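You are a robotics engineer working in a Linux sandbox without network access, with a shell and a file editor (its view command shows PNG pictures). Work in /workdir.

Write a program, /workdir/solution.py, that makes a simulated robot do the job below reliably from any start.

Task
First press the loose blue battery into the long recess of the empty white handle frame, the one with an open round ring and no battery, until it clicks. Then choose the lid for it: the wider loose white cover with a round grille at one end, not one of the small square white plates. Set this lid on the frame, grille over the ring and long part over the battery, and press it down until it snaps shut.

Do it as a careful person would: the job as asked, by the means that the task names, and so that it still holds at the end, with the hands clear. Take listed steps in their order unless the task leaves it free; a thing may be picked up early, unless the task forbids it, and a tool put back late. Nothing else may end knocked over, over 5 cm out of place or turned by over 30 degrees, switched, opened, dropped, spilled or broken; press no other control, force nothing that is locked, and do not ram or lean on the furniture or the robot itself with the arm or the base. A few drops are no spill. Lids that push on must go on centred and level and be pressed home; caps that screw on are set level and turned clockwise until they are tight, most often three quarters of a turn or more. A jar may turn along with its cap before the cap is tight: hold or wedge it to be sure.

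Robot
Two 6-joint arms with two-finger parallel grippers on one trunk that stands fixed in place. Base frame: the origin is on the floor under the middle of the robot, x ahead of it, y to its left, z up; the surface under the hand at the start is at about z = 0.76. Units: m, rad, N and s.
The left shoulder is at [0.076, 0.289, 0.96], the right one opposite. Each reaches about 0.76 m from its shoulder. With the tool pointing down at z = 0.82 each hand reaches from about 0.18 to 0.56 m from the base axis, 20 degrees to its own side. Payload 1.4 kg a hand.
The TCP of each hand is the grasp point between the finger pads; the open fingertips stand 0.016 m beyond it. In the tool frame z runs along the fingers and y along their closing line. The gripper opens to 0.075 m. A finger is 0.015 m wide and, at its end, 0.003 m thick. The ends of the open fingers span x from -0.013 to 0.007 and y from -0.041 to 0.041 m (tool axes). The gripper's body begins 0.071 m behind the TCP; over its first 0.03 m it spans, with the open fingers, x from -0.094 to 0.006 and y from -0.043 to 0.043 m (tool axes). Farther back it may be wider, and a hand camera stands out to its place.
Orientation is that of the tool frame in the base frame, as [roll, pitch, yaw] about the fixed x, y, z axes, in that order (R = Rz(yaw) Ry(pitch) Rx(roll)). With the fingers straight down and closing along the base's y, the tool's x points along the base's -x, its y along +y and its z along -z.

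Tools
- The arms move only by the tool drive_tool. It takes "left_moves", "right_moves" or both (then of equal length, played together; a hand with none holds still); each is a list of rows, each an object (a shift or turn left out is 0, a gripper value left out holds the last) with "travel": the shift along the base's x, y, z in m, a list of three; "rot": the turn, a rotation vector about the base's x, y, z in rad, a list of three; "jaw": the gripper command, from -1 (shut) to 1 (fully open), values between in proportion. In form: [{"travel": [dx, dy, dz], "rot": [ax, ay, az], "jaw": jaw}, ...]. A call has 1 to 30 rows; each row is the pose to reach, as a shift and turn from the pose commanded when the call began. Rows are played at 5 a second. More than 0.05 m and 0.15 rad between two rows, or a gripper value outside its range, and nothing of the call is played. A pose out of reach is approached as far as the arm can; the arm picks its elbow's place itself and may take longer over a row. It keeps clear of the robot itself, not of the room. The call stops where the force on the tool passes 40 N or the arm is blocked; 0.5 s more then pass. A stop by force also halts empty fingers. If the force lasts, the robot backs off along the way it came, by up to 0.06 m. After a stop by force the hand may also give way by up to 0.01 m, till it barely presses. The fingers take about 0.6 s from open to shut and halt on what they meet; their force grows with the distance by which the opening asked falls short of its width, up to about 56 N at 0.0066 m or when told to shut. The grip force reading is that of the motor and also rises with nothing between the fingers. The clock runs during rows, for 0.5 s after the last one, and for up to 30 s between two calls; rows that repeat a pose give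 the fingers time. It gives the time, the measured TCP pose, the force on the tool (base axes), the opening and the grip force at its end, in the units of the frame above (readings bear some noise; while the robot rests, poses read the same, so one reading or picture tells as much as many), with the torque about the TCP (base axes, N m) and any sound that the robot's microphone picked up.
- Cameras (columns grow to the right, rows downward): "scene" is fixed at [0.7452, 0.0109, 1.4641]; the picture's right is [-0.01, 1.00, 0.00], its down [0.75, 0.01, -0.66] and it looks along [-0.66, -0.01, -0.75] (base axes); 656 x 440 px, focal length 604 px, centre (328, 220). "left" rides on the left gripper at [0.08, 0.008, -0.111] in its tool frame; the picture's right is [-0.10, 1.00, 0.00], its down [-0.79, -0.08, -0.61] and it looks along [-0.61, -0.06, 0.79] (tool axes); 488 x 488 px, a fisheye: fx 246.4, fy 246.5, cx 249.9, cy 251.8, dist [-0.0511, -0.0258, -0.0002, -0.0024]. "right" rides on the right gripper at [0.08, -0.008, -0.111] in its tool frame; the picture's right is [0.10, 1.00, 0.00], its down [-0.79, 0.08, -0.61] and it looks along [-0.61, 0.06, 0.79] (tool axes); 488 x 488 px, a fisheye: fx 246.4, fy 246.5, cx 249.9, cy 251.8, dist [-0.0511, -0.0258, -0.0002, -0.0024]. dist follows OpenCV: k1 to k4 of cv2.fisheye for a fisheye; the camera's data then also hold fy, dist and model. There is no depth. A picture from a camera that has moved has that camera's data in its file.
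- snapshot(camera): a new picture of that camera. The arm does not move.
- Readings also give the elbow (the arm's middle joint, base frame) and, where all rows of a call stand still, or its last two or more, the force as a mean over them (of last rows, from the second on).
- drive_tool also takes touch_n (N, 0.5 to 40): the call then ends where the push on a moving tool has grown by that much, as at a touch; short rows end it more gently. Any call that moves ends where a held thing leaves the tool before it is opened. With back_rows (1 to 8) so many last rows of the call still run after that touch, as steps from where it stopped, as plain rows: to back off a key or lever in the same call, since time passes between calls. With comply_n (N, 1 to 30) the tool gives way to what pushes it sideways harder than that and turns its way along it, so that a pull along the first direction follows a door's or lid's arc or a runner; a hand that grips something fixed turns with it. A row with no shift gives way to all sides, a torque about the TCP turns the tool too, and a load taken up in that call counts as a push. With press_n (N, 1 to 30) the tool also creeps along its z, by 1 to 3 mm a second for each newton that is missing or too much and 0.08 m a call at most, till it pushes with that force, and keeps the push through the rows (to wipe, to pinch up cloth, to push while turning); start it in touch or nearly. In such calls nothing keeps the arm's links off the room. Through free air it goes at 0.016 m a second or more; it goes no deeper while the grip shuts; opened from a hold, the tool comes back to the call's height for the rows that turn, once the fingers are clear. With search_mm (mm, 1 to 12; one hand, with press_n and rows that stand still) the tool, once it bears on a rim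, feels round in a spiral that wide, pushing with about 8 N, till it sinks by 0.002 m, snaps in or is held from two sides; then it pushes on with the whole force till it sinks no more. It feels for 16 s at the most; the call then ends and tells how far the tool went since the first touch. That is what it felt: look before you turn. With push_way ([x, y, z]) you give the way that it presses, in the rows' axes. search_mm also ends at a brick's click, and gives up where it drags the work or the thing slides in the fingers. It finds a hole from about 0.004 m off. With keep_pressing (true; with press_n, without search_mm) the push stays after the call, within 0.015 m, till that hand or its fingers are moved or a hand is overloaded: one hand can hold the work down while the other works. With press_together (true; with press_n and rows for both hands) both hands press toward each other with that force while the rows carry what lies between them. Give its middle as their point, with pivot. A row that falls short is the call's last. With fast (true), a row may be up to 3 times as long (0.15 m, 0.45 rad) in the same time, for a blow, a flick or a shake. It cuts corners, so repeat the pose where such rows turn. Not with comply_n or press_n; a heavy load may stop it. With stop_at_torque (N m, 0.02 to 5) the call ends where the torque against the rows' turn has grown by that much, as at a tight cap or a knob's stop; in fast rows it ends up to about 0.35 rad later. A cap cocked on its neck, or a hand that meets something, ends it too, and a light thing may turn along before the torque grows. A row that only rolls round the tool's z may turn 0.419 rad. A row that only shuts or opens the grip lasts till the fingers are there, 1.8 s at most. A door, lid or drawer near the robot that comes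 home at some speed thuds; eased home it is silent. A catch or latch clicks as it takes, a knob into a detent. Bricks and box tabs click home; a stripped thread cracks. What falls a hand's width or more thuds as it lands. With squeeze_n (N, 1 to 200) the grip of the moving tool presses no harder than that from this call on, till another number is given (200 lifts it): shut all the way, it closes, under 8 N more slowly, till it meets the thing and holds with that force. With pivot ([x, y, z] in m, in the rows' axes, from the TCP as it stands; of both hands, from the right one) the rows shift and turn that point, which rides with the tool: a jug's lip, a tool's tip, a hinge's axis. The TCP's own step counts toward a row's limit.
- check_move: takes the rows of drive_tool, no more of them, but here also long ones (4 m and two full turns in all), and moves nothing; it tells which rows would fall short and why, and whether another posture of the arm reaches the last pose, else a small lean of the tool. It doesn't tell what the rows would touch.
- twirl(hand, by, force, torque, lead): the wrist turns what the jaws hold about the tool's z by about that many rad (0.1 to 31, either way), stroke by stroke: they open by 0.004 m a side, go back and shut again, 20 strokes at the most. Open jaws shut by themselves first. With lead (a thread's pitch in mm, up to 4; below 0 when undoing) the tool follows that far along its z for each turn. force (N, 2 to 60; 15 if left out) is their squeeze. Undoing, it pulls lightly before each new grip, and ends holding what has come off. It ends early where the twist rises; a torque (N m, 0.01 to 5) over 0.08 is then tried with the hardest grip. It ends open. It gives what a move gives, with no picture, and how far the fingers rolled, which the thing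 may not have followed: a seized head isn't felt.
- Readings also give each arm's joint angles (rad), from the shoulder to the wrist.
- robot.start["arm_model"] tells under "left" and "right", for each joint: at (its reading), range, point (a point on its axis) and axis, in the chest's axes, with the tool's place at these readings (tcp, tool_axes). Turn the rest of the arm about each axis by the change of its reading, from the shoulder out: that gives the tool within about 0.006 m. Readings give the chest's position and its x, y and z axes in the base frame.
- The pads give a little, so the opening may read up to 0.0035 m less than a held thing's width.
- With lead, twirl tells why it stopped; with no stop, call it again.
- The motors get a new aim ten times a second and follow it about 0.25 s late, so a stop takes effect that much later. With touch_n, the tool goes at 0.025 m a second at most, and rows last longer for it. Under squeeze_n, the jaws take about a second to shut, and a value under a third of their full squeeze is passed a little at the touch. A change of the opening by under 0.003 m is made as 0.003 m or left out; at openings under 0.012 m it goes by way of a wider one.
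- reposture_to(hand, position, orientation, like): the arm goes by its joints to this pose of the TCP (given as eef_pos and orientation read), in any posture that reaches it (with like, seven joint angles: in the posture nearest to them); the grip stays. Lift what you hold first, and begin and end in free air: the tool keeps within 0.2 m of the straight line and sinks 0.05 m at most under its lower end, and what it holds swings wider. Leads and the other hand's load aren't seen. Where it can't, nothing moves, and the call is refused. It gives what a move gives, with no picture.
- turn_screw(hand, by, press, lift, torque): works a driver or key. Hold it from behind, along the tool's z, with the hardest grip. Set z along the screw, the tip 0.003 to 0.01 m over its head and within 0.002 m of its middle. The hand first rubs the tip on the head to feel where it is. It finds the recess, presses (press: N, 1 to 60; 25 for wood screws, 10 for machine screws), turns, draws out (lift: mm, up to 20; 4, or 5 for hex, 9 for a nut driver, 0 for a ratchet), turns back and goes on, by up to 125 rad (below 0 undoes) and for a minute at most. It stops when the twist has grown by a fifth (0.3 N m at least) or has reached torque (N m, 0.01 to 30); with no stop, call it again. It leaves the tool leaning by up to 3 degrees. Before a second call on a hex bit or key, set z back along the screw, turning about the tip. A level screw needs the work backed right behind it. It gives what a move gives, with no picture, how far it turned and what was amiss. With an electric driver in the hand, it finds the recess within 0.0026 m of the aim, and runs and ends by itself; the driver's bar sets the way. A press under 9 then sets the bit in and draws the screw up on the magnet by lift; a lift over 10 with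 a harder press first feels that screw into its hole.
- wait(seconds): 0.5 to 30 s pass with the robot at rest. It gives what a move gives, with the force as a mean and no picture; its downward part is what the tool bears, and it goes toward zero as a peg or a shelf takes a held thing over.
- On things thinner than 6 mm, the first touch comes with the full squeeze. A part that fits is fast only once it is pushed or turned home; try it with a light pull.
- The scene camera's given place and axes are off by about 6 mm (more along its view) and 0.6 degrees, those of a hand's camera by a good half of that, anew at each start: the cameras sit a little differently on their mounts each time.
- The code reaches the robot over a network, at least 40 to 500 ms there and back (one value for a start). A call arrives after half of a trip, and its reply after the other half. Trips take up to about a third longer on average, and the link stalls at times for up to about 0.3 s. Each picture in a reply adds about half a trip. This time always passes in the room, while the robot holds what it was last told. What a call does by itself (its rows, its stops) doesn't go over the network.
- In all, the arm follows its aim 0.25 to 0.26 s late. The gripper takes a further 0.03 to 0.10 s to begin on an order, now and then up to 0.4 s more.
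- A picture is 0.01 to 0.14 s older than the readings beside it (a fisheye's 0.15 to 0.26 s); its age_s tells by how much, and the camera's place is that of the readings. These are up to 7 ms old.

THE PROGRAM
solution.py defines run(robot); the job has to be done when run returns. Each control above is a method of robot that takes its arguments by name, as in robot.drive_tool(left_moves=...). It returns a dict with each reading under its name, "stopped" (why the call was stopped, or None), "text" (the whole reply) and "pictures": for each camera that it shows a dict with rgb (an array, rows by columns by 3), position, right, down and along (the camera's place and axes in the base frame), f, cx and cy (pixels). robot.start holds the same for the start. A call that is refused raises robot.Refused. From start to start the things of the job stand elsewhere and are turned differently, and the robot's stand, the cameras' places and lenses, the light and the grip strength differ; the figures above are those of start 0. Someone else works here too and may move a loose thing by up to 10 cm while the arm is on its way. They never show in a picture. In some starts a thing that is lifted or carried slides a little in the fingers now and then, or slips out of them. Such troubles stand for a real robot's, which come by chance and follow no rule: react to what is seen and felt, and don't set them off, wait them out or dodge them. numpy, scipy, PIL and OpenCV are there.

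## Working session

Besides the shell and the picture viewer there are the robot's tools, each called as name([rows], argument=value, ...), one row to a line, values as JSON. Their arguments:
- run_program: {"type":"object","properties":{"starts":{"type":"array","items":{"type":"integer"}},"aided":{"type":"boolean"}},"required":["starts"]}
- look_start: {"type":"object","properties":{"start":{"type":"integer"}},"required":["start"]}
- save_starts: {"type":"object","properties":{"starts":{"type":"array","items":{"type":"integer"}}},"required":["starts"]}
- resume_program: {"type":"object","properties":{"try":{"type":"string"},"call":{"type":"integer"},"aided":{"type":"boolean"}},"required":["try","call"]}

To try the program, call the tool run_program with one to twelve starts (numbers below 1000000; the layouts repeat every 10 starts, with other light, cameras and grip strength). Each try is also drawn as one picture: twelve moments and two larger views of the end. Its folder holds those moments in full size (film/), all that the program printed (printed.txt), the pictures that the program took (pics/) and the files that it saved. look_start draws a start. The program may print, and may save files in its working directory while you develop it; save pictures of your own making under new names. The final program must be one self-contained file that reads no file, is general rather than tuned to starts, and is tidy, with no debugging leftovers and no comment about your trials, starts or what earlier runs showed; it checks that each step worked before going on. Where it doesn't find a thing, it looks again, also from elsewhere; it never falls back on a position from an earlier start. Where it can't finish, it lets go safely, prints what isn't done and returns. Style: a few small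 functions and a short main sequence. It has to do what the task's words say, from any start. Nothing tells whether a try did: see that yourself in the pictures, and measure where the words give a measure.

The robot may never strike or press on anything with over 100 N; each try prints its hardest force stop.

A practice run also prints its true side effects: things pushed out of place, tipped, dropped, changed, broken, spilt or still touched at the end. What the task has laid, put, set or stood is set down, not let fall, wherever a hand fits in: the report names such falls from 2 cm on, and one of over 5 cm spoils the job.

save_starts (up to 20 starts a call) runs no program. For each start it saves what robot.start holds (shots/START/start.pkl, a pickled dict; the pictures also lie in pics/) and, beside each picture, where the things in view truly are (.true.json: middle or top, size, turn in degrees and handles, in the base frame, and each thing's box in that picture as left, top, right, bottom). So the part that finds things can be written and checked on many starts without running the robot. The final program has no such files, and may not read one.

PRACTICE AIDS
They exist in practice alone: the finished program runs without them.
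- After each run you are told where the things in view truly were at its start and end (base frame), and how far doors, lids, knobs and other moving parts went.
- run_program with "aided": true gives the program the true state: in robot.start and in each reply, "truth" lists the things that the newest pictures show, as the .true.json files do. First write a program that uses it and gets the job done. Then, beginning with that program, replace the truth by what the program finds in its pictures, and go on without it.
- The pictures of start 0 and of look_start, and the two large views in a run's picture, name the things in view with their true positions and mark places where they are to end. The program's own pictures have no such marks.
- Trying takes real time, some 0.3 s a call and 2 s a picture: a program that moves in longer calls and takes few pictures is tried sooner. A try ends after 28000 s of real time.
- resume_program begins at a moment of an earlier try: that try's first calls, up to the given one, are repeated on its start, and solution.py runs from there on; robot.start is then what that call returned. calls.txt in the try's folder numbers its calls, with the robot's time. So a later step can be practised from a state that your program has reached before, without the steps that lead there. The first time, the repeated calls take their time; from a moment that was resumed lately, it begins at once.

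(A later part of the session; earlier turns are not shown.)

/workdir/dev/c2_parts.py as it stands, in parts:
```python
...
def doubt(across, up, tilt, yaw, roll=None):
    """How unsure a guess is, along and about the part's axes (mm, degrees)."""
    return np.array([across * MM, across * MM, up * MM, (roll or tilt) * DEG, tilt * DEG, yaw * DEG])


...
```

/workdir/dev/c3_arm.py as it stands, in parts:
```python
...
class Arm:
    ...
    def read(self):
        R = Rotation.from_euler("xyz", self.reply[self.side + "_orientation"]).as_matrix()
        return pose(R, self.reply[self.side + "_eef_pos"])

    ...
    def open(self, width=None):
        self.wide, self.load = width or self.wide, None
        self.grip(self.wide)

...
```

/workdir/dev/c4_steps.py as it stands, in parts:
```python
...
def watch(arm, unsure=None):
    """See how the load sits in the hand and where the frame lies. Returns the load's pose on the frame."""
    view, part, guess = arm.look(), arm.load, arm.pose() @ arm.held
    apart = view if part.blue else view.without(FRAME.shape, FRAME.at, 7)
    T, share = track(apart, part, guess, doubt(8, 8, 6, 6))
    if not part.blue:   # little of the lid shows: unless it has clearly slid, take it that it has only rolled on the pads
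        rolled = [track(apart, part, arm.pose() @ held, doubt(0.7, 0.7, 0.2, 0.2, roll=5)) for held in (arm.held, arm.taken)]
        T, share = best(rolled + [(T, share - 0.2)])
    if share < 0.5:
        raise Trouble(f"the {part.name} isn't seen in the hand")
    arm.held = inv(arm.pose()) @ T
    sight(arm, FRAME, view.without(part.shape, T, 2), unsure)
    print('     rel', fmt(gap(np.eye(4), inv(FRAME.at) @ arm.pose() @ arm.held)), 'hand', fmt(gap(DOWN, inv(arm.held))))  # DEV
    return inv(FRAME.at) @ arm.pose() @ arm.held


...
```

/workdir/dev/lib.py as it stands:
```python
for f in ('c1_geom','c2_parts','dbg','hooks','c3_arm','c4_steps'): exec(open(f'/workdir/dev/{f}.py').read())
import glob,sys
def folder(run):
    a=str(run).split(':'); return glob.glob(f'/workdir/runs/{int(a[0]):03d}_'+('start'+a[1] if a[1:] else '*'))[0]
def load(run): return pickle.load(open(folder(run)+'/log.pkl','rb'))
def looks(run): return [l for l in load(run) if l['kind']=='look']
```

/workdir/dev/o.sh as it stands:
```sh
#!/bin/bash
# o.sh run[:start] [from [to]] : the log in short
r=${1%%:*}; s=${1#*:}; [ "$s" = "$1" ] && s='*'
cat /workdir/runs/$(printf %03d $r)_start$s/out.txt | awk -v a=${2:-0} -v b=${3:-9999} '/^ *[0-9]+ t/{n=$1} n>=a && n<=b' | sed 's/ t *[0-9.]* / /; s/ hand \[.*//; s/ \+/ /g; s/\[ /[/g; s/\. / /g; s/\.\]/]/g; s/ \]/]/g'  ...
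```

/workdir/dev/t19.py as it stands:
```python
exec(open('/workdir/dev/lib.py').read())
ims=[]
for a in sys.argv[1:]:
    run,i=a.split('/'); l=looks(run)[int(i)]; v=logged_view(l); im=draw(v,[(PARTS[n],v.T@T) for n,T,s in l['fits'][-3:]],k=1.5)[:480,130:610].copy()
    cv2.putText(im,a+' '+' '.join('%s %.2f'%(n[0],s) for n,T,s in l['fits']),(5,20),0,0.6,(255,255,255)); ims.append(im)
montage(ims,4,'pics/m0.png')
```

```bash
cd /workdir; python3 - <<'E'
import re
p='dev/c4_steps.py'; s=open(p).read()
s=s.replace("doubt(0.7, 0.7, 0.2, 0.2, roll=5))","doubt(1.5, 1.5, 0.7, 0.7, roll=5))").replace("[(T, share - 0.2)]","[(T, share - 0.3)]")
open(p,'w').write(s)
E
B=1 W=150 dev/o.sh 68:60 | sed -n '/OK survey/,/OK fit_battery/p' | sed 's/ off\[[^]]*\]//' | head -150
```

```text
OK survey
 find frame [(0.96, 0.66), (0.48, 0.33), (0.51, 0.63)] [0.386 -0.06]
 find battery [(0.99, 0.99), (0.99, 0.99), (0.42, 0.34)] [0.334 0.164]
 find lid [(0.93, 0.84), (0.67, 0.15), (0.18, 0.3)] [0.337 -0.207]
 plan left cost 32 [-75.0 0.0 20.0 mm | 0.0 0.0 0.0 deg]
 15 l p[270 360 950] F[-0 -1 -1] w59.9 F[388 -55] -13 
 16 l p[314 -42 847] F[-6 8 -0] w59.9 F[388 -55] -13 
 see frame f0.97 #4 fix [0.0 -0.1 -3.2 mm | -1.0 -0.1 -0.0 deg] moved [-1.7 -7.7] -2.7
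 18 l p[311 -49 808] F[1 0 2] w59.9 F[388 -55] -13 
 see frame f0.94 #5 fix [-0.0 -0.1 -0.0 mm | -0.5 0.1 -0.0 deg] moved [1.3 -2.2] 0.0
 20 l p[313 -50 780] F[-1 -1 2] w59.9 F[388 -55] -13 
 see frame f0.90 #6 fix [0.0 0.0 1.0 mm | 0.2 -0.2 0.0 deg] moved [1.5 1.5] 0.4
 22 l p[313 -50 778] F[0 -1 3] w33.3 F[387 -56] -13 
 23 l p[323 4 788] F[3 -4 -1] w33.3 F[397 -1] -11 
 24 l p[351 27 785] F[3 -3 -1] w33.3 F[345 -35] -94 
 25 l p[351 25 778] F[0 1 3] w33.3 F[346 -37] -94 
 26 l p[359 24 780] F[2 -1 4] w60.3 F[346 -37] -94 
 27 l p[357 26 824] F[2 -1 -2] w60.3 F[346 -37] -94 
 28 l p[269 361 946] F[1 0 -1] w60.3 F[346 -37] -94 
 find frame [(0.94, 0.73), (0.51, 0.62), (0.47, 0.29)] [0.343 -0.043]
 plan right cost -20 [-72.4 -0.0 19.7 mm | 18.8 -0.0 179.0 deg]
 31 r p[269 -360 948] F[1 -1 -0] w59.9 F[346 -37] -94 
 32 r p[352 27 849] F[-3 -4 0] w59.9 F[346 -37] -94 
 see frame f0.95 #7 fix [0.2 -0.0 0.1 mm | -0.1 -1.2 0.0 deg] moved [1.7 2.8] 2.4
 34 r p[348 31 806] F[-3 -3 1] w59.9 F[346 -37] -94 
 see frame f0.86 #8 fix [0.2 0.1 -0.9 mm | 0.4 -1.1 -0.0 deg] moved [-0.3 -0.1] 0.1
 36 r p[348 31 780] F[1 -1 1] w59.9 F[346 -37] -94 
 see frame f0.87 #9 fix [0.0 0.0 -0.3 mm | 0.1 -0.3 -0.0 deg] moved [0 0.2] -0.1
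 38 r p[347 31 779] F[-2 -1 1] w33.3 F[344 -36] -95 
 39 r p[366 1 787] F[6 4 -2] w33.3 F[297 8] 179 
 40 r p[367 1 787] F[2 3 -2] w33.3 F[298 8] 179 
 41 r p[368 1 781] F[-1 -0 4] w33.3 F[300 9] 179 
 42 r p[368 2 781] F[0 1 1] w60.3 F[300 9] 179 
 43 r p[357 -2 823] F[-4 -4 -2] w60.3 F[300 9] 179 
 44 r p[269 -360 946] F[-1 1 -2] w60.3 F[300 9] 179 
 find frame [(0.51, 0.63), (0.42, 0.28), (0.94, 0.71)] [0.297 0.002]
 plan left cost -22 [1.7 -0.0 12.4 mm | 12.6 -0.0 179.6 deg]
 47 l p[270 361 948] F[2 0 -0] w40.3 F[300 9] 179 
 48 l p[331 166 847] F[-3 2 -0] w40.3 F[300 9] 179 
 see battery b0.97 #10 fix [0.0 0.0 -6.0 mm | 0.0 0.0 0.0 deg] moved [9 3.8] -1.0
 50 l p[341 168 809] F[0 -0 2] w40.3 F[300 9] 179 
 see battery b0.99 #11 fix [0.0 0.0 2.5 mm | 0.0 0.2 0.0 deg] moved [-0.2 1.3] -0.6
 52 l p[340 170 781] F[-1 -1 3] w40.3 F[300 9] 179 
 see battery b0.96 #12 fix [0.0 0.0 0.7 mm | 0.0 0.2 0.0 deg] moved [-0.5 -0.6] -0.3
 54 l p[340 170 780] F[-1 1 3] w17.0 F[300 9] 179 
 55 l p[338 171 809] F[1 0 -3] w16.6 F[300 9] 179 
 56 l p[419 4 818] F[-4 4 -1] w16.6 F[300 9] 179 
 see frame b1.00 f0.93 #13 fix [-0.1 0.1 3.8 mm | 0.4 0.9 -0.0 deg] moved [2.3 3.3] -2.6
 rel [-119.7 -5.4 40.3 mm | 0.3 -3.3 2.0 deg]
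 58 l p[380 2 805] F[3 -3 -1] w16.6 F[300 9] 179 b[-79.4 -3.5 29] y0 t5 z17
 see frame b0.98 f0.95 #14 fix [-0.1 -0.0 1.9 mm | -0.2 1.0 0.0 deg] moved [-0.6 -2.9] -0.2
 rel [-80.8 -3.9 29.4 mm | -0.5 -3.4 0.5 deg]
 60 l p[380 -0 802] F[-4 4 0] w16.6 F[300 9] 179 b[-80.5 -0.5 27] y0 t5 z15
 see frame b0.96 f0.94 #15 fix [-0.1 -0.0 -0.4 mm | -0.3 0.4 0.0 deg] moved [0.1 1.3] 0.2
 rel [-81.6 -0.3 27.6 mm | -0.7 -4.1 0.1 deg]
 62 l p[381 -0 797] F[-4 2 2] w16.6 F[300 9] 179 b[-80.5 0.5 21] y0 t6 z9
 see frame b0.98 f0.95 #16 fix [-0.0 0.0 -0.7 mm | 0.2 0.2 -0.0 deg] moved [0.7 0.4] 0.0
 rel [-81.4 -0.1 22.3 mm | -0.0 -4.2 0.2 deg]
 64 l p[387 0 796] F[-5 4 1] w16.6 F[300 9] 179 b[-86.5 0.4 20] y-1 t6 z8
 see frame b0.98 f0.94 #17 fix [0.0 -0.0 -0.6 mm | -0.0 -0.1 0.0 deg] moved [0.4 0.7] 0.1
 rel [-87.4 0.3 21.4 mm | -0.0 -5.2 -0.2 deg]
 66 l p[388 0 797] F[-2 1 1] w16.6 F[300 9] 179 b[-86.5 0.4 20] y-1 t6 z8
 see frame b1.00 f0.93 #18 fix [0.0 -0.0 0.1 mm | -0.0 -0.1 -0.0 deg] moved [0.3 0.1] -0.0
 rel [-87.4 0.2 21.3 mm | -0.1 -5.3 -0.1 deg]
 68 l p[388 -0 797] F[4 -3 0] w16.6 F[300 9] 179 b[-86.5 0.4 20] y-1 t6 z8
 see frame b1.00 f0.94 #19 fix [0.0 0.0 0.1 mm | 0.2 -0.2 0.0 deg] moved [0.7 -0.1] -0.1
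 rel [-87.5 0.1 21.4 mm | 0.2 -5.2 0.0 deg]
 70 l p[386 -1 798] F[5 -3 1] w16.6 F[300 9] 179 b[-86.5 0.4 21] y0 t5 z10
 see frame b1.00 f0.95 #20 fix [-0.0 -0.0 0.6 mm | -0.2 0.2 0.0 deg] moved [-1.6 -1.3] -0.3
 rel [-87.4 -0.1 22.3 mm | 0.2 -3.3 0.4 deg]
 72 l p[388 -1 796] F[3 -2 1] w21.8 F[299 9] 179 b[-86.5 0.4 19] y0 t10 z4
 73 l p[387 -0 813] F[1 -0 -2] w21.8 F[299 9] 179 b[-86.5 0.4 19] y0 t10 z4
 74 l p[388 -1 815] F[2 -2 -1] w9.6 F[299 9] 179 b[-86.5 0.4 19] y0 t10 z4
 75 l p[389 -3 810] F[-0 0 1] w9.6 F[299 9] 179 b[-86.5 0.4 19] y0 t10 z4
 see frame f0.94 #21 fix [0.1 0.0 0.3 mm | 0.2 -0.5 0.0 deg] moved [-0.8 -0.3] 0.0
 77 l p[389 -2 805] F[4 -2 2] w9.6 F[299 9] 179 b[-86.5 0.4 18] y0 t14 z1
 see frame f0.94 #22 fix [0.0 0.0 0.1 mm | 0.2 -0.0 -0.0 deg] moved [-0.4 -0.1] 0.1
 79 l p[389 -3 804] F[3 -1 6] w9.6 F[299 9] 179 b[-86.5 0.4 18] y0 t15 z1
 80 l p[389 -3 803] F[3 -2 8] w9.6 F[299 9] 179 b[-86.5 0.4 18] y0 t15 z1
 81 l p[389 -3 803] F[4 -2 10] w9.6 F[299 9] 179 b[-86.5 0.4 18] y0 t15 z1
 82 l p[389 -3 802] F[3 -2 12] w9.6 F[299 9] 179 b[-86.5 0.4 18] y0 t15 z1
 83 l p[389 -3 802] F[4 -1 14] w9.6 F[299 9] 179 b[-86.5 0.4 18] y0 t15 z1
 84 l p[389 -3 801] F[4 -1 17] w9.6 F[299 9] 179 b[-86.5 0.4 18] y0 t15 z1
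 85 l p[389 -3 801] F[2 -1 18] w9.6 F[299 9] 179 b[-86.5 0.4 18] y0 t15 z1
 86 l p[389 -3 800] F[1 1 20] w9.6 F[299 9] 179 b[-86.5 0.4 18] y0 t16 z1
 87 l p[389 -3 800] F[-2 4 22] w9.6 F[299 9] 179 b[-86.5 0.4 18] y0 t16 z1
 88 l p[389 -3 799] F[-2 4 22] w9.6 F[299 9] 179 b[-86.5 0.4 18] y0 t16 z1
 89 l p[389 -3 799] F[-1 3 26] w10.0 F[299 9] 179 b[-86.5 0.4 18] y0 t16 z1
 90 l p[389 -3 798] F[-4 6 29] w10.0 F[299 9] 179 b[-86.5 0.4 17] y0 t17 z1
 91 l p[387 2 827] F[-3 3 -3] w9.6 F[299 9] 179 b[-86.5 0.4 18] y0 t17 z1
Trouble: the battery didn't click.
 92 l p[387 1 827] F[1 -0 -2] w9.6 F[299 9] 179 b[-86.5 0.4 18] y0 t17 z1
 93 l p[382 3 870] F[0 1 -1] w9.6 F[299 9] 179 b[-86.5 0.4 18] y0 t17 z1
 94 l p[271 361 949] F[4 -1 1] w9.6 F[299 9] 179 b[-86.5 0.4 18] y0 t17 z1
 find frame [(0.42, 0.35), (0.93, 0.77), (0.51, 0.63)] [0.297 0.002]
 find battery [(0.93, 0.99), (0.93, 0.99), (0.42, 0.35)] [0.373 0.001]
 find lid [(0.93, 0.84), (0.65, 0.15), (0.25, 0.38)] [0.337 -0.207]
 plan right cost -21 [1.7 -0.0 12.4 mm | 12.6 -0.0 179.6 deg]
 97 r p[272 -359 949] F[0 0 -1] w22.2 F[299 9] 179 b[-86.5 0.4 18] y0 t17 z1
 98 r p[372 1 848] F[-6 -7 -0] w22.2 F[299 9] 179 b[-86.5 0.4 18] y0 t17 z1
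 see battery b0.81 #23 fix [0.0 0.0 2.6 mm | 0.0 0.1 0.0 deg] moved [7.3 3.5] -0.2
100 r p[380 4 810] F[-1 0 1] w22.2 F[299 9] 179 b[-86.5 0.4 18] y0 t17 z1
 see battery b0.79 #24 fix [0.0 0.0 2.3 mm | 0.0 0.2 0.0 deg] moved [-0.6 -1.3] -0.3
102 r p[378 3 783] F[-2 0 2] w22.2 F[299 9] 179 b[-86.5 0.4 18] y0 t17 z1
 see battery b0.74 #25 fix [0.0 0.0 -18.5 mm | 0.0 0.2 -0.0 deg] moved [21.9 0.4] 1.3
104 r p[373 -1 849] F[1 1 -1] w22.2 F[299 8] 178 b[-86.5 -0.2 18] y0 t12 z2
105 r p[399 4 849] F[-5 -3 0] w22.2 F[299 8] 178 b[-86.5 -0.2 18] y0 t12 z2
 see battery b0.80 #26 fix [0.0 0.0 17.2 mm | 0.0 0.0 -0.0 deg] moved [-12.6 -3.6] 0.0
107 r p[386 -1 808] F[4 4 -0] w22.2 F[299 8] 178 b[-86.5 -0.2 18] y0 t12 z2
 see battery b0.78 #27 fix [0.0 0.0 2.1 mm | 0.0 0.2 0.0 deg] moved [-10.9 3] -0.1
109 r p[377 3 782] F[-2 -3 2] w22.2 F[299 8] 178 b[-86.5 -0.2 18] y0 t12 z2
 see battery b0.70 #28 fix [0.0 0.0 -18.9 mm | 0.0 0.2 -0.0 deg] moved [21.2 0.5] 1.8
111 r p[372 -1 850] F[1 -1 -2] w22.2 F[298 6] 178 b[-86.5 -0.2 18] y0 t12 z2
112 r p[397 3 849] F[-4 -4 0] w22.2 F[298 6] 178 b[-86.5 -0.2 18] y0 t12 z2
 see battery b0.79 #29 fix [0.0 0.0 16.0 mm | 0.0 0.1 0.0 deg] moved [-18.3 -5.3] -1.0
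114 r p[379 -2 807] F[4 2 -0] w22.2 F[298 6] 178 b[-86.5 -0.2 18] y0 t12 z2
 see battery b0.85 #30 fix [0.0 0.0 1.5 mm | 0.0 0.1 0.0 deg] moved [-3.5 2.4] -0.1
116 r p[375 1 783] F[0 -0 3] w22.2 F[298 6] 178 b[-86.5 -0.2 18] y0 t12 z2
 see battery b0.74 #31 fix [0.0 0.0 -0.3 mm | -0.0 -0.0 -0.0 deg] moved [-1.2 1.2] 0.1
118 r p[375 -0 783] F[3 3 3] w17.0 F[298 7] 177 b[-85.6 0.2 18] y1 t12 z2
119 r p[374 -2 807] F[0 0 -2] w17.0 F[295 5] 177 b[-86.6 0.2 41] y1 t12 z25
120 r p[418 -1 821] F[-5 -4 0] w17.0 F[338 8] 177 b[-87.6 0.1 55] y0 t16 z37
Trouble: the frame isn't seen.
122 r p[415 -3 788] F[4 3 -0] w17.0 F[339 4] 177 b[-85.6 0.2 22] y1 t4 z11
123 r p[415 -2 787] F[1 -1 6] w17.0 F[339 4] 177 b[-85.6 0.2 22] y1 t4 z12
124 r p[414 -3 788] F[-1 -0 0] w21.8 F[338 3] 177 b[-86.5 -0.8 19] y0 t11 z3
125 r p[398 -5 826] F[0 -0 -2] w21.8 F[338 3] 177 b[-86.6 0.2 19] y0 t11 z3
126 r p[398 -5 826] F[0 -0 -1] w21.8 F[338 3] 177 b[-86.6 0.2 19] y0 t11 z3
127 r p[383 -5 865] F[-1 -3 -2] w21.8 F[338 3] 177 b[-86.6 0.2 19] y0 t11 z3
128 r p[269 -359 946] F[0 -1 -2] w21.8 F[338 3] 177 b[-86.6 0.2 19] y0 t11 z3
 find frame [(0.93, 0.75), (0.51, 0.63), (0.52, 0.87)] [0.336 -0.004]
 find battery [(0.91, 0.99), (0.91, 0.99), (0.4, 0.37)] [0.412 -0.008]
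 find lid [(0.93, 0.84), (0.64, 0.15), (0.18, 0.3)] [0.337 -0.207]
 plan left cost -19 [3.4 -0.0 12.0 mm | 25.1 -0.0 178.2 deg]
131 l p[264 358 949] F[1 1 -0] w22.6 F[338 3] 177 b[-86.6 0.2 19] y0 t11 z3
132 l p[408 -7 849] F[-0 0 -0] w22.6 F[338 3] 177 b[-86.6 0.2 19] y0 t11 z3
 see battery b0.67 #33 fix [0.0 0.0 11.3 mm | 0.0 0.0 -0.0 deg] moved [6 -0.9] -3.2
134 l p[414 -8 808] F[-2 1 1] w22.6 F[338 3] 177 b[-86.6 0.2 19] y0 t11 z3
 see battery b0.81 #34 fix [0.0 0.0 2.1 mm | 0.0 0.1 -0.0 deg] moved [5.3 1.8] 0.4
136 l p[420 -7 781] F[-5 3 2] w22.6 F[338 3] 177 b[-86.6 0.2 19] y0 t12 z3
 see battery b0.81 #35 fix [0.0 0.0 -12.0 mm | 0.0 0.4 -0.0 deg] moved [8.1 -1.1] 0.2
138 l p[416 -3 841] F[0 -1 -2] w22.6 F[337 3] 178 b[-86.5 0.8 19] y-1 t16 z2
139 l p[429 -10 852] F[-5 4 1] w22.6 F[337 3] 178 b[-86.5 0.8 19] y-1 t16 z2
 see battery b0.80 #36 fix [0.0 0.0 7.3 mm | 0.0 0.0 0.0 deg] moved [-9.9 3] -0.6
141 l p[416 -4 805] F[-2 2 0] w22.6 F[337 3] 178 b[-86.5 0.8 19] y-1 t16 z2
 see battery b0.81 #37 fix [0.0 0.0 1.2 mm | 0.0 0.2 0.0 deg] moved [1.4 -2.4] -0.1
143 l p[419 -6 781] F[-2 2 2] w22.6 F[337 3] 178 b[-86.5 0.8 19] y-1 t15 z2
 see battery b0.64 #38 fix [0.0 0.0 -7.9 mm | 0.0 0.3 0.0 deg] moved [6.2 0.6] -0.8
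145 l p[416 -3 837] F[0 0 -2] w22.6 F[337 3] 178 b[-86.5 -0.2 19] y0 t20 z2
146 l p[426 -8 848] F[-5 4 0] w22.6 F[337 3] 178 b[-86.5 -0.2 19] y0 t20 z2
```

```bash
cd /workdir; for s in 56 58 59; do echo == $s; B=1 W=150 dev/o.sh 68:$s | sed -n '/OK survey/,/OK fit_battery/p' | sed 's/ off\[[^]]*\]//' | grep -E " b\[" | cut -c1-100; done; python3 dev/t19.py 68:60/16 68:60/20 68:60/22 68:60/23
```

```text
== 56
 15 l p[270 363 947] F[1 -1 -2] w60.1 F[357 25] 70 b[98.6 5.7 9] y-70 t0 z0
 16 l p[329 -38 848] F[-3 5 0] w60.1 F[357 25] 70 b[98.6 5.7 9] y-70 t0 z0
 18 l p[333 -35 806] F[-2 3 -0] w60.1 F[357 25] 70 b[98.6 5.7 9] y-70 t0 z0
 20 l p[333 -36 779] F[0 0 2] w60.1 F[357 25] 70 b[98.6 5.7 9] y-70 t0 z0
 22 l p[333 -34 777] F[-1 0 1] w33.2 F[356 25] 70 b[99 4.7 9] y-70 t0 z0
 42 l p[376 -3 799] F[4 -1 -2] w16.7 F[298 -9] 179 b[-79.5 0.5 28] y0 t6 z16
 44 l p[377 -1 797] F[-5 3 0] w16.7 F[298 -9] 179 b[-79.5 -0.5 27] y-1 t6 z15
 46 l p[381 -1 797] F[0 -1 1] w16.7 F[298 -9] 179 b[-83.5 -0.6 26] y-1 t6 z14
 48 l p[379 -1 792] F[-4 4 1] w16.7 F[298 -9] 179 b[-82.5 -1.5 21] y-1 t7 z8
 50 l p[388 -3 791] F[-1 1 0] w16.7 F[301 -9] 179 b[-87.5 1.4 19] y-1 t7 z6
 52 l p[388 -2 791] F[4 -5 0] w16.7 F[302 -9] 179 b[-86.5 0.4 19] y-1 t6 z7
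 54 l p[387 -3 791] F[0 0 -0] w21.7 F[302 -8] 178 b[-86.5 0.8 19] y0 t6 z6
 55 l p[386 -2 808] F[0 -0 -2] w21.7 F[302 -9] 179 b[-86.5 0.4 19] y-1 t6 z6
 56 l p[387 -2 808] F[1 -1 -1] w9.6 F[302 -9] 179 b[-86.5 0.4 19] y-1 t6 z6
 57 l p[387 -2 808] F[-1 0 -0] w9.6 F[302 -9] 179 b[-86.5 0.4 19] y-1 t6 z6
 59 l p[387 -2 806] F[1 -1 4] w9.6 F[302 -9] 179 b[-86.5 0.4 19] y-1 t6 z6
 61 l p[387 -2 804] F[0 0 5] w9.6 F[302 -9] 179 b[-86.5 1.4 17] y-1 t6 z6
 62 l p[387 -2 803] F[-1 -1 6] w9.9 F[302 -9] 178 b[-86.5 -0.2 16] y0 t7 z6
 63 l p[387 -3 797] F[0 -2 8] w9.9 ['heard: snap'] F[302 -9] 178 b[-86.5 -0.2 11] y0 t7 z1
 64 l p[387 -2 797] F[1 -1 10] w9.9 F[302 -9] 178 b[-86.5 -0.2 11] y0 t8 z1
 65 l p[384 0 828] F[3 -2 -2] w9.6 F[301 -7] 178 b[-86.5 -0.2 11] y0 t8 z1
== 58
 42 l p[376 -0 801] F[5 -5 -1] w16.8 F[299 8] 179 b[-78.5 -0.5 32] y1 t5 z20
 44 l p[377 1 798] F[-5 2 1] w16.8 F[299 8] 179 b[-78.5 -1.5 29] y0 t6 z17
 46 l p[378 2 791] F[2 -2 3] w16.8 F[298 8] 179 b[-81.5 -2.5 22] y0 t7 z10
 48 l p[386 3 789] F[-4 3 1] w16.8 F[299 8] 179 b[-87.4 -3.6 20] y0 t7 z7
 50 l p[387 0 790] F[-4 2 1] w16.8 F[301 8] 179 b[-87.5 -0.6 19] y0 t7 z7
 52 l p[386 -1 789] F[4 -3 0] w16.8 F[302 9] 179 b[-86.5 -0.6 19] y-1 t7 z7
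 54 l p[386 0 789] F[-1 2 1] w20.3 F[302 8] 179 b[-86.5 -1.6 19] y-1 t9 z7
 55 l p[386 -0 789] F[-1 1 -0] w16.8 F[302 8] 180 b[-86.5 -0 19] y-2 t7 z8
 56 l p[386 1 791] F[-1 1 -2] w16.8 F[300 8] 180 b[-86.5 -1 21] y-2 t7 z9
 57 l p[386 -0 792] F[0 -0 -2] w22.0 F[301 9] 179 b[-86.5 -0.6 19] y-1 t7 z7
 58 l p[386 -1 810] F[1 -1 -2] w22.0 F[301 9] 179 b[-86.5 -0.6 19] y-1 t7 z7
 59 l p[385 -1 812] F[0 0 -1] w9.9 F[301 9] 179 b[-86.5 -0.6 19] y-1 t7 z7
 60 l p[388 -1 809] F[-5 3 1] w9.9 F[301 9] 179 b[-86.5 -0.6 19] y-1 t7 z7
 62 l p[388 2 803] F[4 -4 -1] w9.9 F[301 9] 179 b[-86.5 -0.6 18] y-2 t17 z6
 64 l p[388 2 801] F[3 -3 4] w9.9 F[301 10] 179 b[-86.5 0.4 17] y-2 t17 z4
 65 l p[388 2 798] F[2 -3 3] w9.9 F[301 10] 179 b[-86.5 0.4 14] y-3 t17 z1
 66 l p[388 1 797] F[2 -2 5] w9.9 F[301 9] 179 b[-86.5 -0.6 13] y-2 t17 z0
 67 l p[388 1 795] F[-0 -0 7] w9.9 ['heard: snap'] F[301 9] 179 b[-86.5 -0.6 12] y-2 t17 z0
 68 l p[389 1 794] F[-2 1 10] w9.9 F[301 9] 179 b[-86.5 -0.6 11] y-1 t17 z0
 69 l p[387 2 827] F[-2 1 -1] w9.9 F[301 9] 179 b[-86.5 -0.6 11] y-1 t17 z0
== 59
 42 l p[374 -3 801] F[-0 0 -1] w16.9 F[298 0] 180 b[-80.5 1 29] y-1 t7 z17
 44 l p[376 -3 799] F[-2 2 1] w16.9 F[298 0] 180 b[-81.5 2 29] y-1 t7 z16
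 46 l p[376 -1 792] F[-2 -0 2] w16.9 F[298 0] 180 b[-81.5 -1 21] y-1 t6 z8
 48 l p[383 -1 791] F[-4 3 2] w16.9 F[301 -1] -179 b[-86.5 -0.4 19] y-2 t7 z6
 50 l p[384 -1 791] F[-2 3 1] w16.9 F[301 -2] -179 b[-87.5 -1.4 19] y-2 t8 z6
 52 l p[385 -1 791] F[-5 4 2] w16.9 F[302 -3] -178 b[-87.5 0.3 20] y-2 t8 z6
 54 l p[385 -4 789] F[4 -3 -1] w16.9 F[304 -5] -178 b[-87.5 -0.7 19] y-1 t7 z6
 56 l p[385 -5 791] F[2 -1 -0] w21.9 F[304 -8] -177 b[-87.6 -1.1 19] y-2 t7 z6
 57 l p[386 -5 810] F[3 -1 -2] w21.9 F[304 -7] -177 b[-87.6 -0.1 19] y-2 t7 z6
 58 l p[386 -5 810] F[1 -2 -1] w9.7 F[304 -7] -177 b[-87.6 -0.1 19] y-2 t7 z6
 59 l p[387 -4 809] F[-5 4 0] w9.7 F[304 -7] -177 b[-87.6 -0.1 19] y-2 t7 z6
 61 l p[392 -5 807] F[-2 1 2] w9.7 F[304 -7] -177 b[-87.6 -0.1 19] y-2 t7 z6
 63 l p[391 -5 805] F[4 -2 5] w9.7 F[304 -8] -177 b[-87.6 -1.1 18] y-4 t16 z5
 64 l p[391 -5 805] F[2 -1 7] w9.9 F[305 -8] -177 b[-86.6 -1.2 18] y-4 t17 z4
 65 l p[392 -5 800] F[1 0 6] w9.7 F[305 -8] -177 b[-86.6 -0.2 15] y-4 t16 z3
 66 l p[391 -5 798] F[-1 -0 8] w9.9 ['heard: snap'] F[305 -8] -177 b[-86.6 -0.2 12] y-3 t17 z0
 67 l p[392 -5 796] F[-2 2 11] w9.9 F[305 -8] -177 b[-86.6 -0.2 11] y-2 t16 z0
 68 l p[389 -3 830] F[-1 -1 -2] w9.7 F[305 -7] -177 b[-86.5 0.8 11] y-2 t17 z0
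```

View /workdir/pics/m0.png

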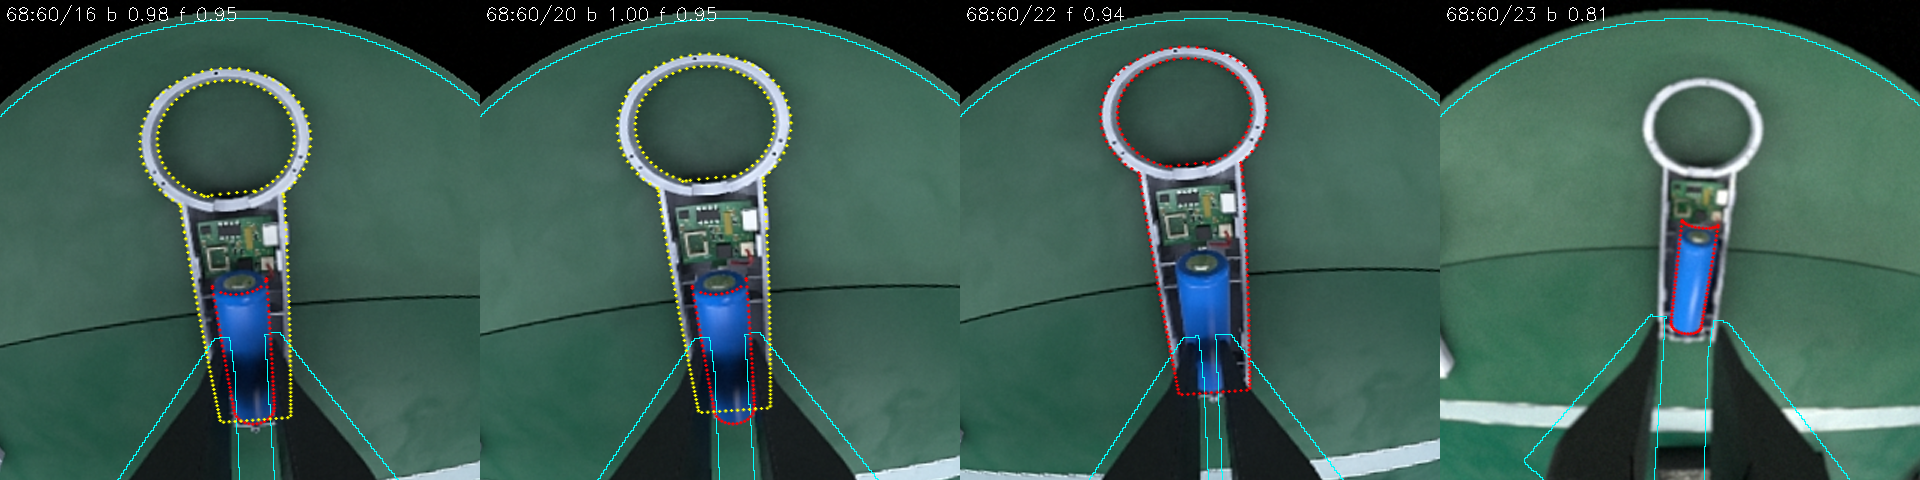

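```bash
cd /workdir; grep -c "didn't click" runs/0[4-6]*/out.txt | grep -v ":0"; ls -d runs/0[4-6]* | wc -l; cat runs/0[56]*/out.txt | grep Trouble | sed 's/\[.*//' | sort | uniq -c | sort -rn; B=1 W=150 dev/o.sh 68:60 146 330 | sed 's/ off\[[^]]*\]//' | sed -n '1,/OK fit_battery/p' | grep -v "^ see\|^ rel\|^ find" | cut -c1-100
```

```text
runs/068_start60/out.txt:1
82
     24 Trouble: the frame isn't seen.
     20 Trouble: the covered frame isn't seen.
     19 Trouble: the lid didn't snap.
     17 Trouble: the left hand doesn't reach 
     10 Trouble: no hand can make the move.
      6 Trouble: the frame has been moved.
      5 Trouble: the lid isn't seen on the frame.
      4 Trouble: the covered frame didn't get to its place.
      3 Trouble: the frame wasn't found.
      2 Trouble: the left arm was stopped: stopped in row 6 (left hand): the held thing left the tool; the commanded pose is now the measured one.
      2 Trouble: the left arm was stopped: stopped in row 5 (left hand): the held thing left the tool; the commanded pose is now the measured one.
      2 Trouble: the covered frame wasn't found.
      1 Trouble: what the right hand sees doesn't fit its readings.
      1 Trouble: what the left hand sees doesn't fit its readings.
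      1 Trouble: the right hand doesn't reach 
      1 Trouble: the right arm was stopped: stopped in row 8 (right hand): the held thing left the tool; the commanded pose is now the measured one.
      1 Trouble: the right arm was stopped: stopped in row 15 (right hand): the held thing left the tool; the commanded pose is now the measured one.
      1 Trouble: the right arm was stopped: stopped in row 10 (right hand): the held thing left the tool; the commanded pose is now the measured one.
      1 Trouble: the lid isn't seen.
      1 Trouble: the lid isn't seen in the hand.
      1 Trouble: the left arm was stopped: stopped in row 9 (left hand): the held thing left the tool; the commanded pose is now the measured one.
      1 Trouble: the left arm was stopped: stopped in row 8 (left hand): the held thing left the tool; the commanded pose is now the measured one.
      1 Trouble: the left arm was stopped: stopped in row 7 (left hand): the held thing left the tool; the commanded pose is now the measured one.
      1 Trouble: the left arm was stopped: stopped in row 4 (left hand): the held thing left the tool; the commanded pose is now the measured one.
      1 Trouble: the left arm was stopped: stopped in row 12 (left hand): the held thing left the tool; the commanded pose is now the measured one.
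      1 Trouble: the left arm was stopped: out of reach.
      1 Trouble: the hand didn't get to the covered frame.
      1 Trouble: the hand didn't get to the battery.
      1 Trouble: the fingers didn't close on the lid on the frame.
      1 Trouble: the fingers didn't close on the battery.
      1 Trouble: the battery didn't click.
      1 <run_path>.Trouble: the lid isn't seen in the hand
      1 <run_path>.Trouble: the left hand doesn't reach 
      1 <run_path>.Trouble: the left arm was stopped: stopped in row 9 (left hand): the held thing left the tool; the commanded pose is now the measured one
      1     raise Trouble(f"the {self.side} hand doesn't reach {T
      1     raise Trouble(f"the {self.side} arm was stopped: {stop}")
      1     raise Trouble(f"the {part.name} isn't seen in the hand")
146 l p[426 -8 848] F[-5 4 0] w22.6 F[337 3] 178 b[-86.5 -0.2 19] y0 t20 z2
148 l p[427 -5 809] F[-2 1 2] w22.6 F[337 3] 178 b[-86.5 -0.2 19] y0 t20 z2
150 l p[421 -5 783] F[5 -5 2] w22.6 F[337 3] 178 b[-86.5 -0.2 19] y0 t21 z2
152 l p[421 -6 788] F[3 -3 2] w16.6 F[337 3] 178 b[-86.5 -0.2 18] y1 t21 z1
153 l p[420 -4 813] F[1 -0 -2] w16.6 F[336 4] 178 b[-86.5 -0.2 42] y1 t21 z25
154 l p[453 -7 831] F[-9 8 -2] w16.6 F[366 -10] -177 b[-87.6 -1.1 62] y2 t23 z43
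Trouble: what the left hand sees doesn't fit its readings.
156 l p[341 169 819] F[2 -2 1] w16.6 F[256 163] -177 b[-85.6 -1.2 49] y-1 t20 z35
157 l p[344 168 797] F[1 -0 2] w16.6 F[259 162] -177 b[-85.6 -1.2 27] y-1 t20 z13
158 l p[344 168 789] F[-2 0 12] w16.6 F[259 163] -177 b[-85.5 0.8 21] y-2 t21 z6
159 l p[344 166 788] F[-2 1 10] w22.2 F[259 163] -177 b[-86.5 0.8 19] y2 t26 z2
160 l p[324 169 830] F[2 1 -2] w21.8 F[259 163] -177 b[-86.6 -0.2 19] y2 t30 z1
161 l p[324 169 830] F[1 1 -2] w21.8 F[259 163] -177 b[-86.6 -0.2 19] y2 t30 z1
162 l p[303 172 872] F[0 1 -2] w21.8 F[259 163] -177 b[-86.6 -0.2 19] y2 t30 z1
163 l p[269 361 950] F[-3 -1 -2] w21.8 F[259 163] -177 b[-86.6 -0.2 19] y2 t30 z1
 plan left cost -25 [-75.0 -0.0 20.0 mm | 0.0 0.0 180.0 deg]
166 l p[271 361 954] F[-1 -0 0] w59.6 F[259 163] -177 b[-86.6 -0.2 19] y2 t30 z1
167 l p[331 161 845] F[2 -1 1] w59.6 F[259 163] -177 b[-86.6 -0.2 19] y2 t30 z1
169 l p[333 168 808] F[-0 -0 2] w59.6 F[259 163] -177 b[-86.6 -0.2 19] y2 t30 z1
171 l p[333 168 779] F[-0 -1 2] w59.6 F[259 163] -177 b[-86.6 -0.2 19] y2 t30 z1
173 l p[332 168 779] F[2 0 1] w33.3 F[259 164] -177 b[-86.6 -0.2 19] y2 t29 z1
174 l p[375 2 796] F[-4 4 -0] w33.3 F[305 5] -178 b[-86.5 -0.8 34] y3 t29 z16
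175 l p[374 2 794] F[-2 4 1] w33.3 F[304 6] -178 b[-86.5 0.2 31] y3 t29 z14
176 l p[374 2 780] F[-3 3 4] w33.3 F[305 5] -178 b[-85.5 -0.8 19] y3 t29 z1
177 l p[375 1 780] F[-2 2 3] w60.3 F[305 5] -178 b[-85.5 -0.8 19] y3 t30 z1
178 l p[375 2 825] F[4 -3 -2] w60.3 F[305 5] -178 b[-85.5 -0.8 19] y3 t30 z1
179 l p[274 362 948] F[3 -0 -0] w60.3 F[305 5] -178 b[-85.5 -0.8 19] y3 t30 z1
 plan left cost -22 [1.7 -0.0 12.4 mm | 12.6 -0.0 179.6 deg]
182 l p[273 361 948] F[3 0 0] w40.3 F[305 5] -178 b[-85.5 -0.8 19] y3 t30 z1
183 l p[327 167 847] F[-3 2 0] w40.3 F[305 5] -178 b[-85.5 -0.8 19] y3 t30 z1
185 l p[327 167 849] F[-2 2 -0] w40.3 F[305 5] -178 b[-85.5 -0.8 19] y3 t30 z1
186 l p[400 -14 850] F[-5 5 0] w40.3 F[305 5] -178 b[-85.5 -0.8 19] y3 t30 z1
188 l p[391 2 809] F[3 -3 -1] w40.3 F[305 5] -178 b[-85.5 -0.8 19] y3 t30 z1
190 l p[383 4 781] F[1 -1 1] w40.3 F[305 5] -178 b[-85.5 -0.8 19] y3 t30 z1
192 l p[383 3 780] F[-2 3 1] w32.6 F[305 8] -179 b[-86.5 -0.4 19] y2 t29 z1
Trouble: the fingers didn't close on the battery.
193 l p[383 3 780] F[-2 2 0] w39.6 F[305 9] -179 b[-86.5 0.6 19] y2 t30 z1
194 l p[376 6 823] F[0 1 -2] w39.6 F[304 10] 180 b[-86.5 -0 19] y3 t30 z1
195 l p[270 361 947] F[1 -1 -1] w39.6 F[304 10] 180 b[-86.5 -0 19] y3 t30 z1
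 plan right cost -19 [1.7 -0.0 12.4 mm | 12.6 -0.0 179.6 deg]
198 r p[271 -360 954] F[1 0 -0] w21.8 F[304 10] 180 b[-86.5 -0 19] y3 t30 z1
199 r p[377 2 849] F[-4 -4 -1] w21.8 F[304 10] 180 b[-86.5 -0 19] y3 t30 z1
201 r p[386 7 810] F[-3 -1 1] w21.8 F[304 10] 180 b[-86.5 -0 19] y3 t30 z1
203 r p[394 6 783] F[-1 -2 1] w21.8 F[304 10] 180 b[-86.5 -0 19] y3 t30 z1
205 r p[391 3 851] F[0 1 -2] w21.8 F[304 9] 180 b[-86.5 -0 19] y2 t20 z2
206 r p[403 7 853] F[-5 -5 -0] w21.8 F[304 9] 180 b[-86.5 -0 19] y2 t20 z2
208 r p[392 4 809] F[0 1 1] w21.8 F[304 9] 180 b[-86.5 -0 19] y2 t20 z2
210 r p[385 5 785] F[0 -0 3] w21.8 F[304 9] 180 b[-86.5 -0 19] y2 t20 z2
212 r p[378 1 846] F[2 -0 -2] w21.8 F[302 6] 179 b[-86.5 -0.6 19] y2 t10 z4
213 r p[400 10 854] F[-4 -2 1] w21.8 F[302 6] 179 b[-86.5 -0.6 19] y2 t10 z4
215 r p[390 -3 807] F[-4 -3 0] w21.8 F[302 6] 179 b[-86.5 -0.6 19] y2 t10 z4
217 r p[383 0 784] F[4 2 2] w21.8 F[302 6] 179 b[-86.5 0.4 18] y2 t21 z2
219 r p[378 -2 852] F[-1 -2 -2] w21.8 F[299 0] -179 b[-86.5 0.6 18] y2 t15 z2
220 r p[394 4 851] F[-5 -5 0] w21.8 F[299 0] -179 b[-86.5 0.6 18] y2 t15 z2
222 r p[389 -5 810] F[-0 -0 3] w21.8 F[299 0] -179 b[-86.5 0.6 18] y2 t15 z2
224 r p[381 -4 784] F[-0 -1 4] w21.8 F[299 -1] -179 b[-86.5 0.6 19] y3 t26 z1
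226 r p[374 -8 846] F[1 -1 -2] w21.8 F[295 -7] -178 b[-86.5 0.2 18] y3 t21 z1
Trouble: the hand didn't get to the battery.
227 r p[374 -8 846] F[1 -0 -1] w21.8 F[295 -7] -178 b[-86.5 0.2 18] y3 t21 z1
228 r p[367 -9 887] F[-2 -3 -3] w21.8 F[295 -7] -178 b[-86.5 0.2 18] y3 t21 z1
229 r p[271 -361 947] F[1 -0 -1] w21.8 F[295 -7] -178 b[-86.5 0.2 18] y3 t21 z1
 plan left cost -19 [3.4 -0.0 12.0 mm | 25.1 -0.0 178.2 deg]
232 l p[268 360 960] F[-1 -0 -0] w21.8 F[295 -7] -178 b[-86.5 0.2 18] y3 t21 z1
233 l p[365 -10 849] F[-2 3 -1] w21.8 F[295 -7] -178 b[-86.5 0.2 18] y3 t21 z1
235 l p[372 -13 810] F[0 -1 1] w21.8 F[295 -7] -178 b[-86.5 0.2 18] y3 t21 z1
237 l p[376 -9 781] F[-1 1 1] w21.8 F[295 -7] -178 b[-86.5 0.2 18] y3 t21 z1
239 l p[373 -6 844] F[4 -4 -2] w21.8 F[294 -6] -178 b[-86.5 0.2 18] y3 t31 z1
240 l p[385 -10 850] F[-4 3 -0] w21.8 F[294 -6] -178 b[-86.5 0.2 18] y3 t31 z1
242 l p[380 -9 808] F[0 -0 2] w21.8 F[294 -6] -178 b[-86.5 0.2 18] y3 t31 z1
244 l p[376 -5 824] F[-0 1 -2] w21.8 F[294 -6] -178 b[-86.5 0.2 18] y3 t31 z1
245 l p[368 -10 843] F[4 -4 1] w21.8 F[294 -6] -178 b[-86.5 0.2 18] y3 t31 z1
247 l p[372 -11 810] F[0 -1 2] w21.8 F[294 -6] -178 b[-86.5 0.2 18] y3 t31 z1
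249 l p[374 -8 780] F[-1 -0 0] w21.8 F[294 -6] -178 b[-86.5 -0.8 18] y4 t34 z0
251 l p[371 -3 843] F[0 -0 -2] w21.8 F[293 -6] -177 b[-86.6 -0.2 18] y3 t34 z0
252 l p[384 -10 849] F[2 -2 0] w21.8 F[293 -6] -177 b[-86.6 -0.2 18] y3 t34 z0
254 l p[380 -8 810] F[0 -0 0] w21.8 F[293 -6] -177 b[-86.6 -0.2 18] y3 t34 z0
256 l p[376 -7 782] F[1 -0 2] w21.5 F[293 -6] -177 b[-86.6 -0.2 18] y3 t34 z0
258 l p[376 -9 790] F[2 -2 4] w16.6 F[294 -6] -178 b[-86.5 0.2 18] y4 t34 z0
259 l p[377 -7 819] F[-1 1 -0] w0.0 ['stopped in row 12 (left hand): the held thing left the too F[2
Trouble: the left arm was stopped: stopped in row 12 (left hand): the held thing left the tool; the 
261 l p[377 -7 819] F[0 -0 -1] w21.8 F[296 -4] -177 b[-86.6 -0.2 18] y5 t33 z-1
262 l p[362 -4 859] F[2 1 -1] w21.8 F[296 -4] -177 b[-86.6 -0.2 18] y5 t33 z-1
263 l p[268 360 947] F[-1 -1 -2] w21.8 F[296 -4] -177 b[-86.6 -0.2 18] y5 t33 z-1
 plan left cost -19 [3.4 -0.0 12.0 mm | 25.1 -0.0 178.2 deg]
266 l p[269 361 948] F[-0 -0 -3] w21.8 F[296 -4] -177 b[-86.6 -0.2 18] y5 t33 z-1
267 l p[366 -5 849] F[-2 4 -0] w21.8 F[296 -4] -177 b[-86.6 -0.2 18] y5 t33 z-1
269 l p[371 -7 809] F[0 -0 1] w21.8 F[296 -4] -177 b[-86.6 -0.2 18] y5 t33 z-1
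271 l p[377 -6 783] F[-4 3 2] w21.8 F[296 -5] -177 b[-86.6 -0.2 18] y5 t32 z0
273 l p[373 -1 829] F[-0 -1 -2] w21.8 F[296 -4] -177 b[-86.6 -0.2 18] y5 t34 z-1
274 l p[366 -4 843] F[4 -2 -1] w21.8 F[296 -4] -177 b[-86.6 -0.2 18] y5 t34 z-1
276 l p[377 -4 805] F[-3 2 0] w21.8 F[296 -4] -177 b[-86.6 -0.2 18] y5 t34 z-1
278 l p[377 -4 830] F[2 -3 -2] w21.8 F[296 -4] -177 b[-86.6 -0.2 18] y5 t34 z-1
279 l p[369 -3 841] F[5 -5 -0] w21.8 F[296 -4] -177 b[-86.6 -0.2 18] y5 t34 z-1
281 l p[370 -7 809] F[0 0 2] w21.8 F[296 -4] -177 b[-86.6 -0.2 18] y5 t34 z-1
283 l p[375 -6 782] F[-1 -0 3] w21.8 F[296 -5] -177 b[-86.6 -0.2 18] y6 t35 z0
285 l p[372 -2 830] F[1 -0 -2] w21.8 F[296 -5] -176 b[-85.6 -0.6 18] y6 t38 z-1
286 l p[365 -3 840] F[5 -5 -0] w21.8 F[296 -5] -176 b[-85.6 -0.6 18] y6 t38 z-1
288 l p[369 -7 809] F[0 0 2] w21.8 F[296 -5] -176 b[-85.6 -0.6 18] y6 t38 z-1
290 l p[376 -5 782] F[-2 1 2] w21.8 F[296 -5] -176 b[-85.6 0.4 18] y6 t38 z-1
292 l p[375 -5 781] F[-1 -0 2] w16.6 F[296 -7] -176 b[-85.6 -0.6 18] y6 t40 z-1
293 l p[374 -4 806] F[0 -0 -4] w16.6 F[294 -5] -176 b[-86.6 -0.6 42] y6 t39 z22
294 l p[410 -6 825] F[2 -0 -0] w0.0 ['stopped in row 4 (left hand): the held thing left the tool F[3
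Trouble: the left arm was stopped: stopped in row 4 (left hand): the held thing left the tool; the c
296 l p[409 -6 825] F[0 -0 -0] w21.8 F[320 -14] -173 b[-85.7 0.2 18] y6 t36 z-1
297 l p[397 -4 866] F[1 -0 -2] w21.8 F[320 -14] -173 b[-85.7 0.2 18] y6 t36 z-1
298 l p[271 362 948] F[2 -0 -0] w21.8 F[320 -14] -173 b[-85.7 0.2 18] y6 t36 z-1
 plan left cost -19 [3.4 -0.0 12.0 mm | 25.1 -0.0 178.2 deg]
301 l p[271 362 961] F[2 0 -0] w21.8 F[320 -14] -173 b[-85.7 0.2 18] y6 t36 z-1
302 l p[390 -10 849] F[-3 4 0] w21.8 F[320 -14] -173 b[-85.7 0.2 18] y6 t36 z-1
304 l p[395 -12 809] F[-0 -0 2] w21.8 F[320 -14] -173 b[-85.7 0.2 18] y6 t36 z-1
306 l p[390 -8 829] F[1 -0 -2] w21.8 F[320 -14] -173 b[-85.7 0.2 18] y6 t36 z-1
307 l p[400 -11 841] F[2 -2 -1] w21.8 F[320 -14] -173 b[-85.7 0.2 18] y6 t36 z-1
309 l p[405 -10 809] F[-2 -1 1] w21.8 F[320 -14] -173 b[-85.7 0.2 18] y6 t36 z-1
311 l p[402 -10 782] F[-2 2 2] w21.8 F[320 -15] -173 b[-85.7 0.2 18] y6 t36 z-1
313 l p[397 -5 842] F[-1 -0 -3] w21.8 F[319 -12] -173 b[-85.7 0.2 18] y6 t37 z-1
314 l p[413 -10 851] F[-4 3 0] w21.8 F[319 -12] -173 b[-85.7 0.2 18] y6 t37 z-1
316 l p[406 -8 810] F[0 -0 1] w21.8 F[319 -12] -173 b[-85.7 0.2 18] y6 t37 z-1
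318 l p[392 -8 783] F[7 -5 2] w22.2 F[319 -12] -173 b[-85.7 0.2 18] y6 t40 z-1
320 l p[391 -8 779] F[4 -4 1] w16.6 F[319 -12] -173 b[-85.9 -0.8 18] y5 t36 z0
321 l p[390 -6 804] F[1 -0 -3] w16.6 F[317 -10] -173 b[-85.9 -0.8 43] y6 t35 z24
322 l p[443 -4 821] F[-6 4 -1] w16.6 F[367 -19] -169 b[-86.4 -1.4 61] y8 t37 z41
Trouble: the frame isn't seen.
324 l p[341 169 815] F[2 -3 -1] w16.6 F[264 165] -178 b[-85.5 -0.8 56] y4 t36 z38
325 l p[343 168 793] F[-0 0 1] w16.6 F[266 164] -178 b[-86.5 -0.8 34] y3 t37 z17
326 l p[342 169 778] F[0 -1 5] w16.6 F[265 164] -177 b[-86.6 -0.2 19] y2 t37 z2
327 l p[342 170 778] F[-1 0 5] w21.8 F[265 164] -178 b[-86.5 -0.8 19] y4 t36 z1
328 l p[324 172 821] F[1 1 -2] w21.8 F[263 165] -177 b[-86.6 -0.2 19] y5 t48 z1
329 l p[324 172 821] F[0 0 -1] w21.8 F[263 165] -177 b[-86.6 -0.2 19] y5 t48 z1
330 l p[305 174 863] F[1 0 -2] w21.8 F[263 165] -177 b[-86.6 -0.2 19] y5 t48 z1
```

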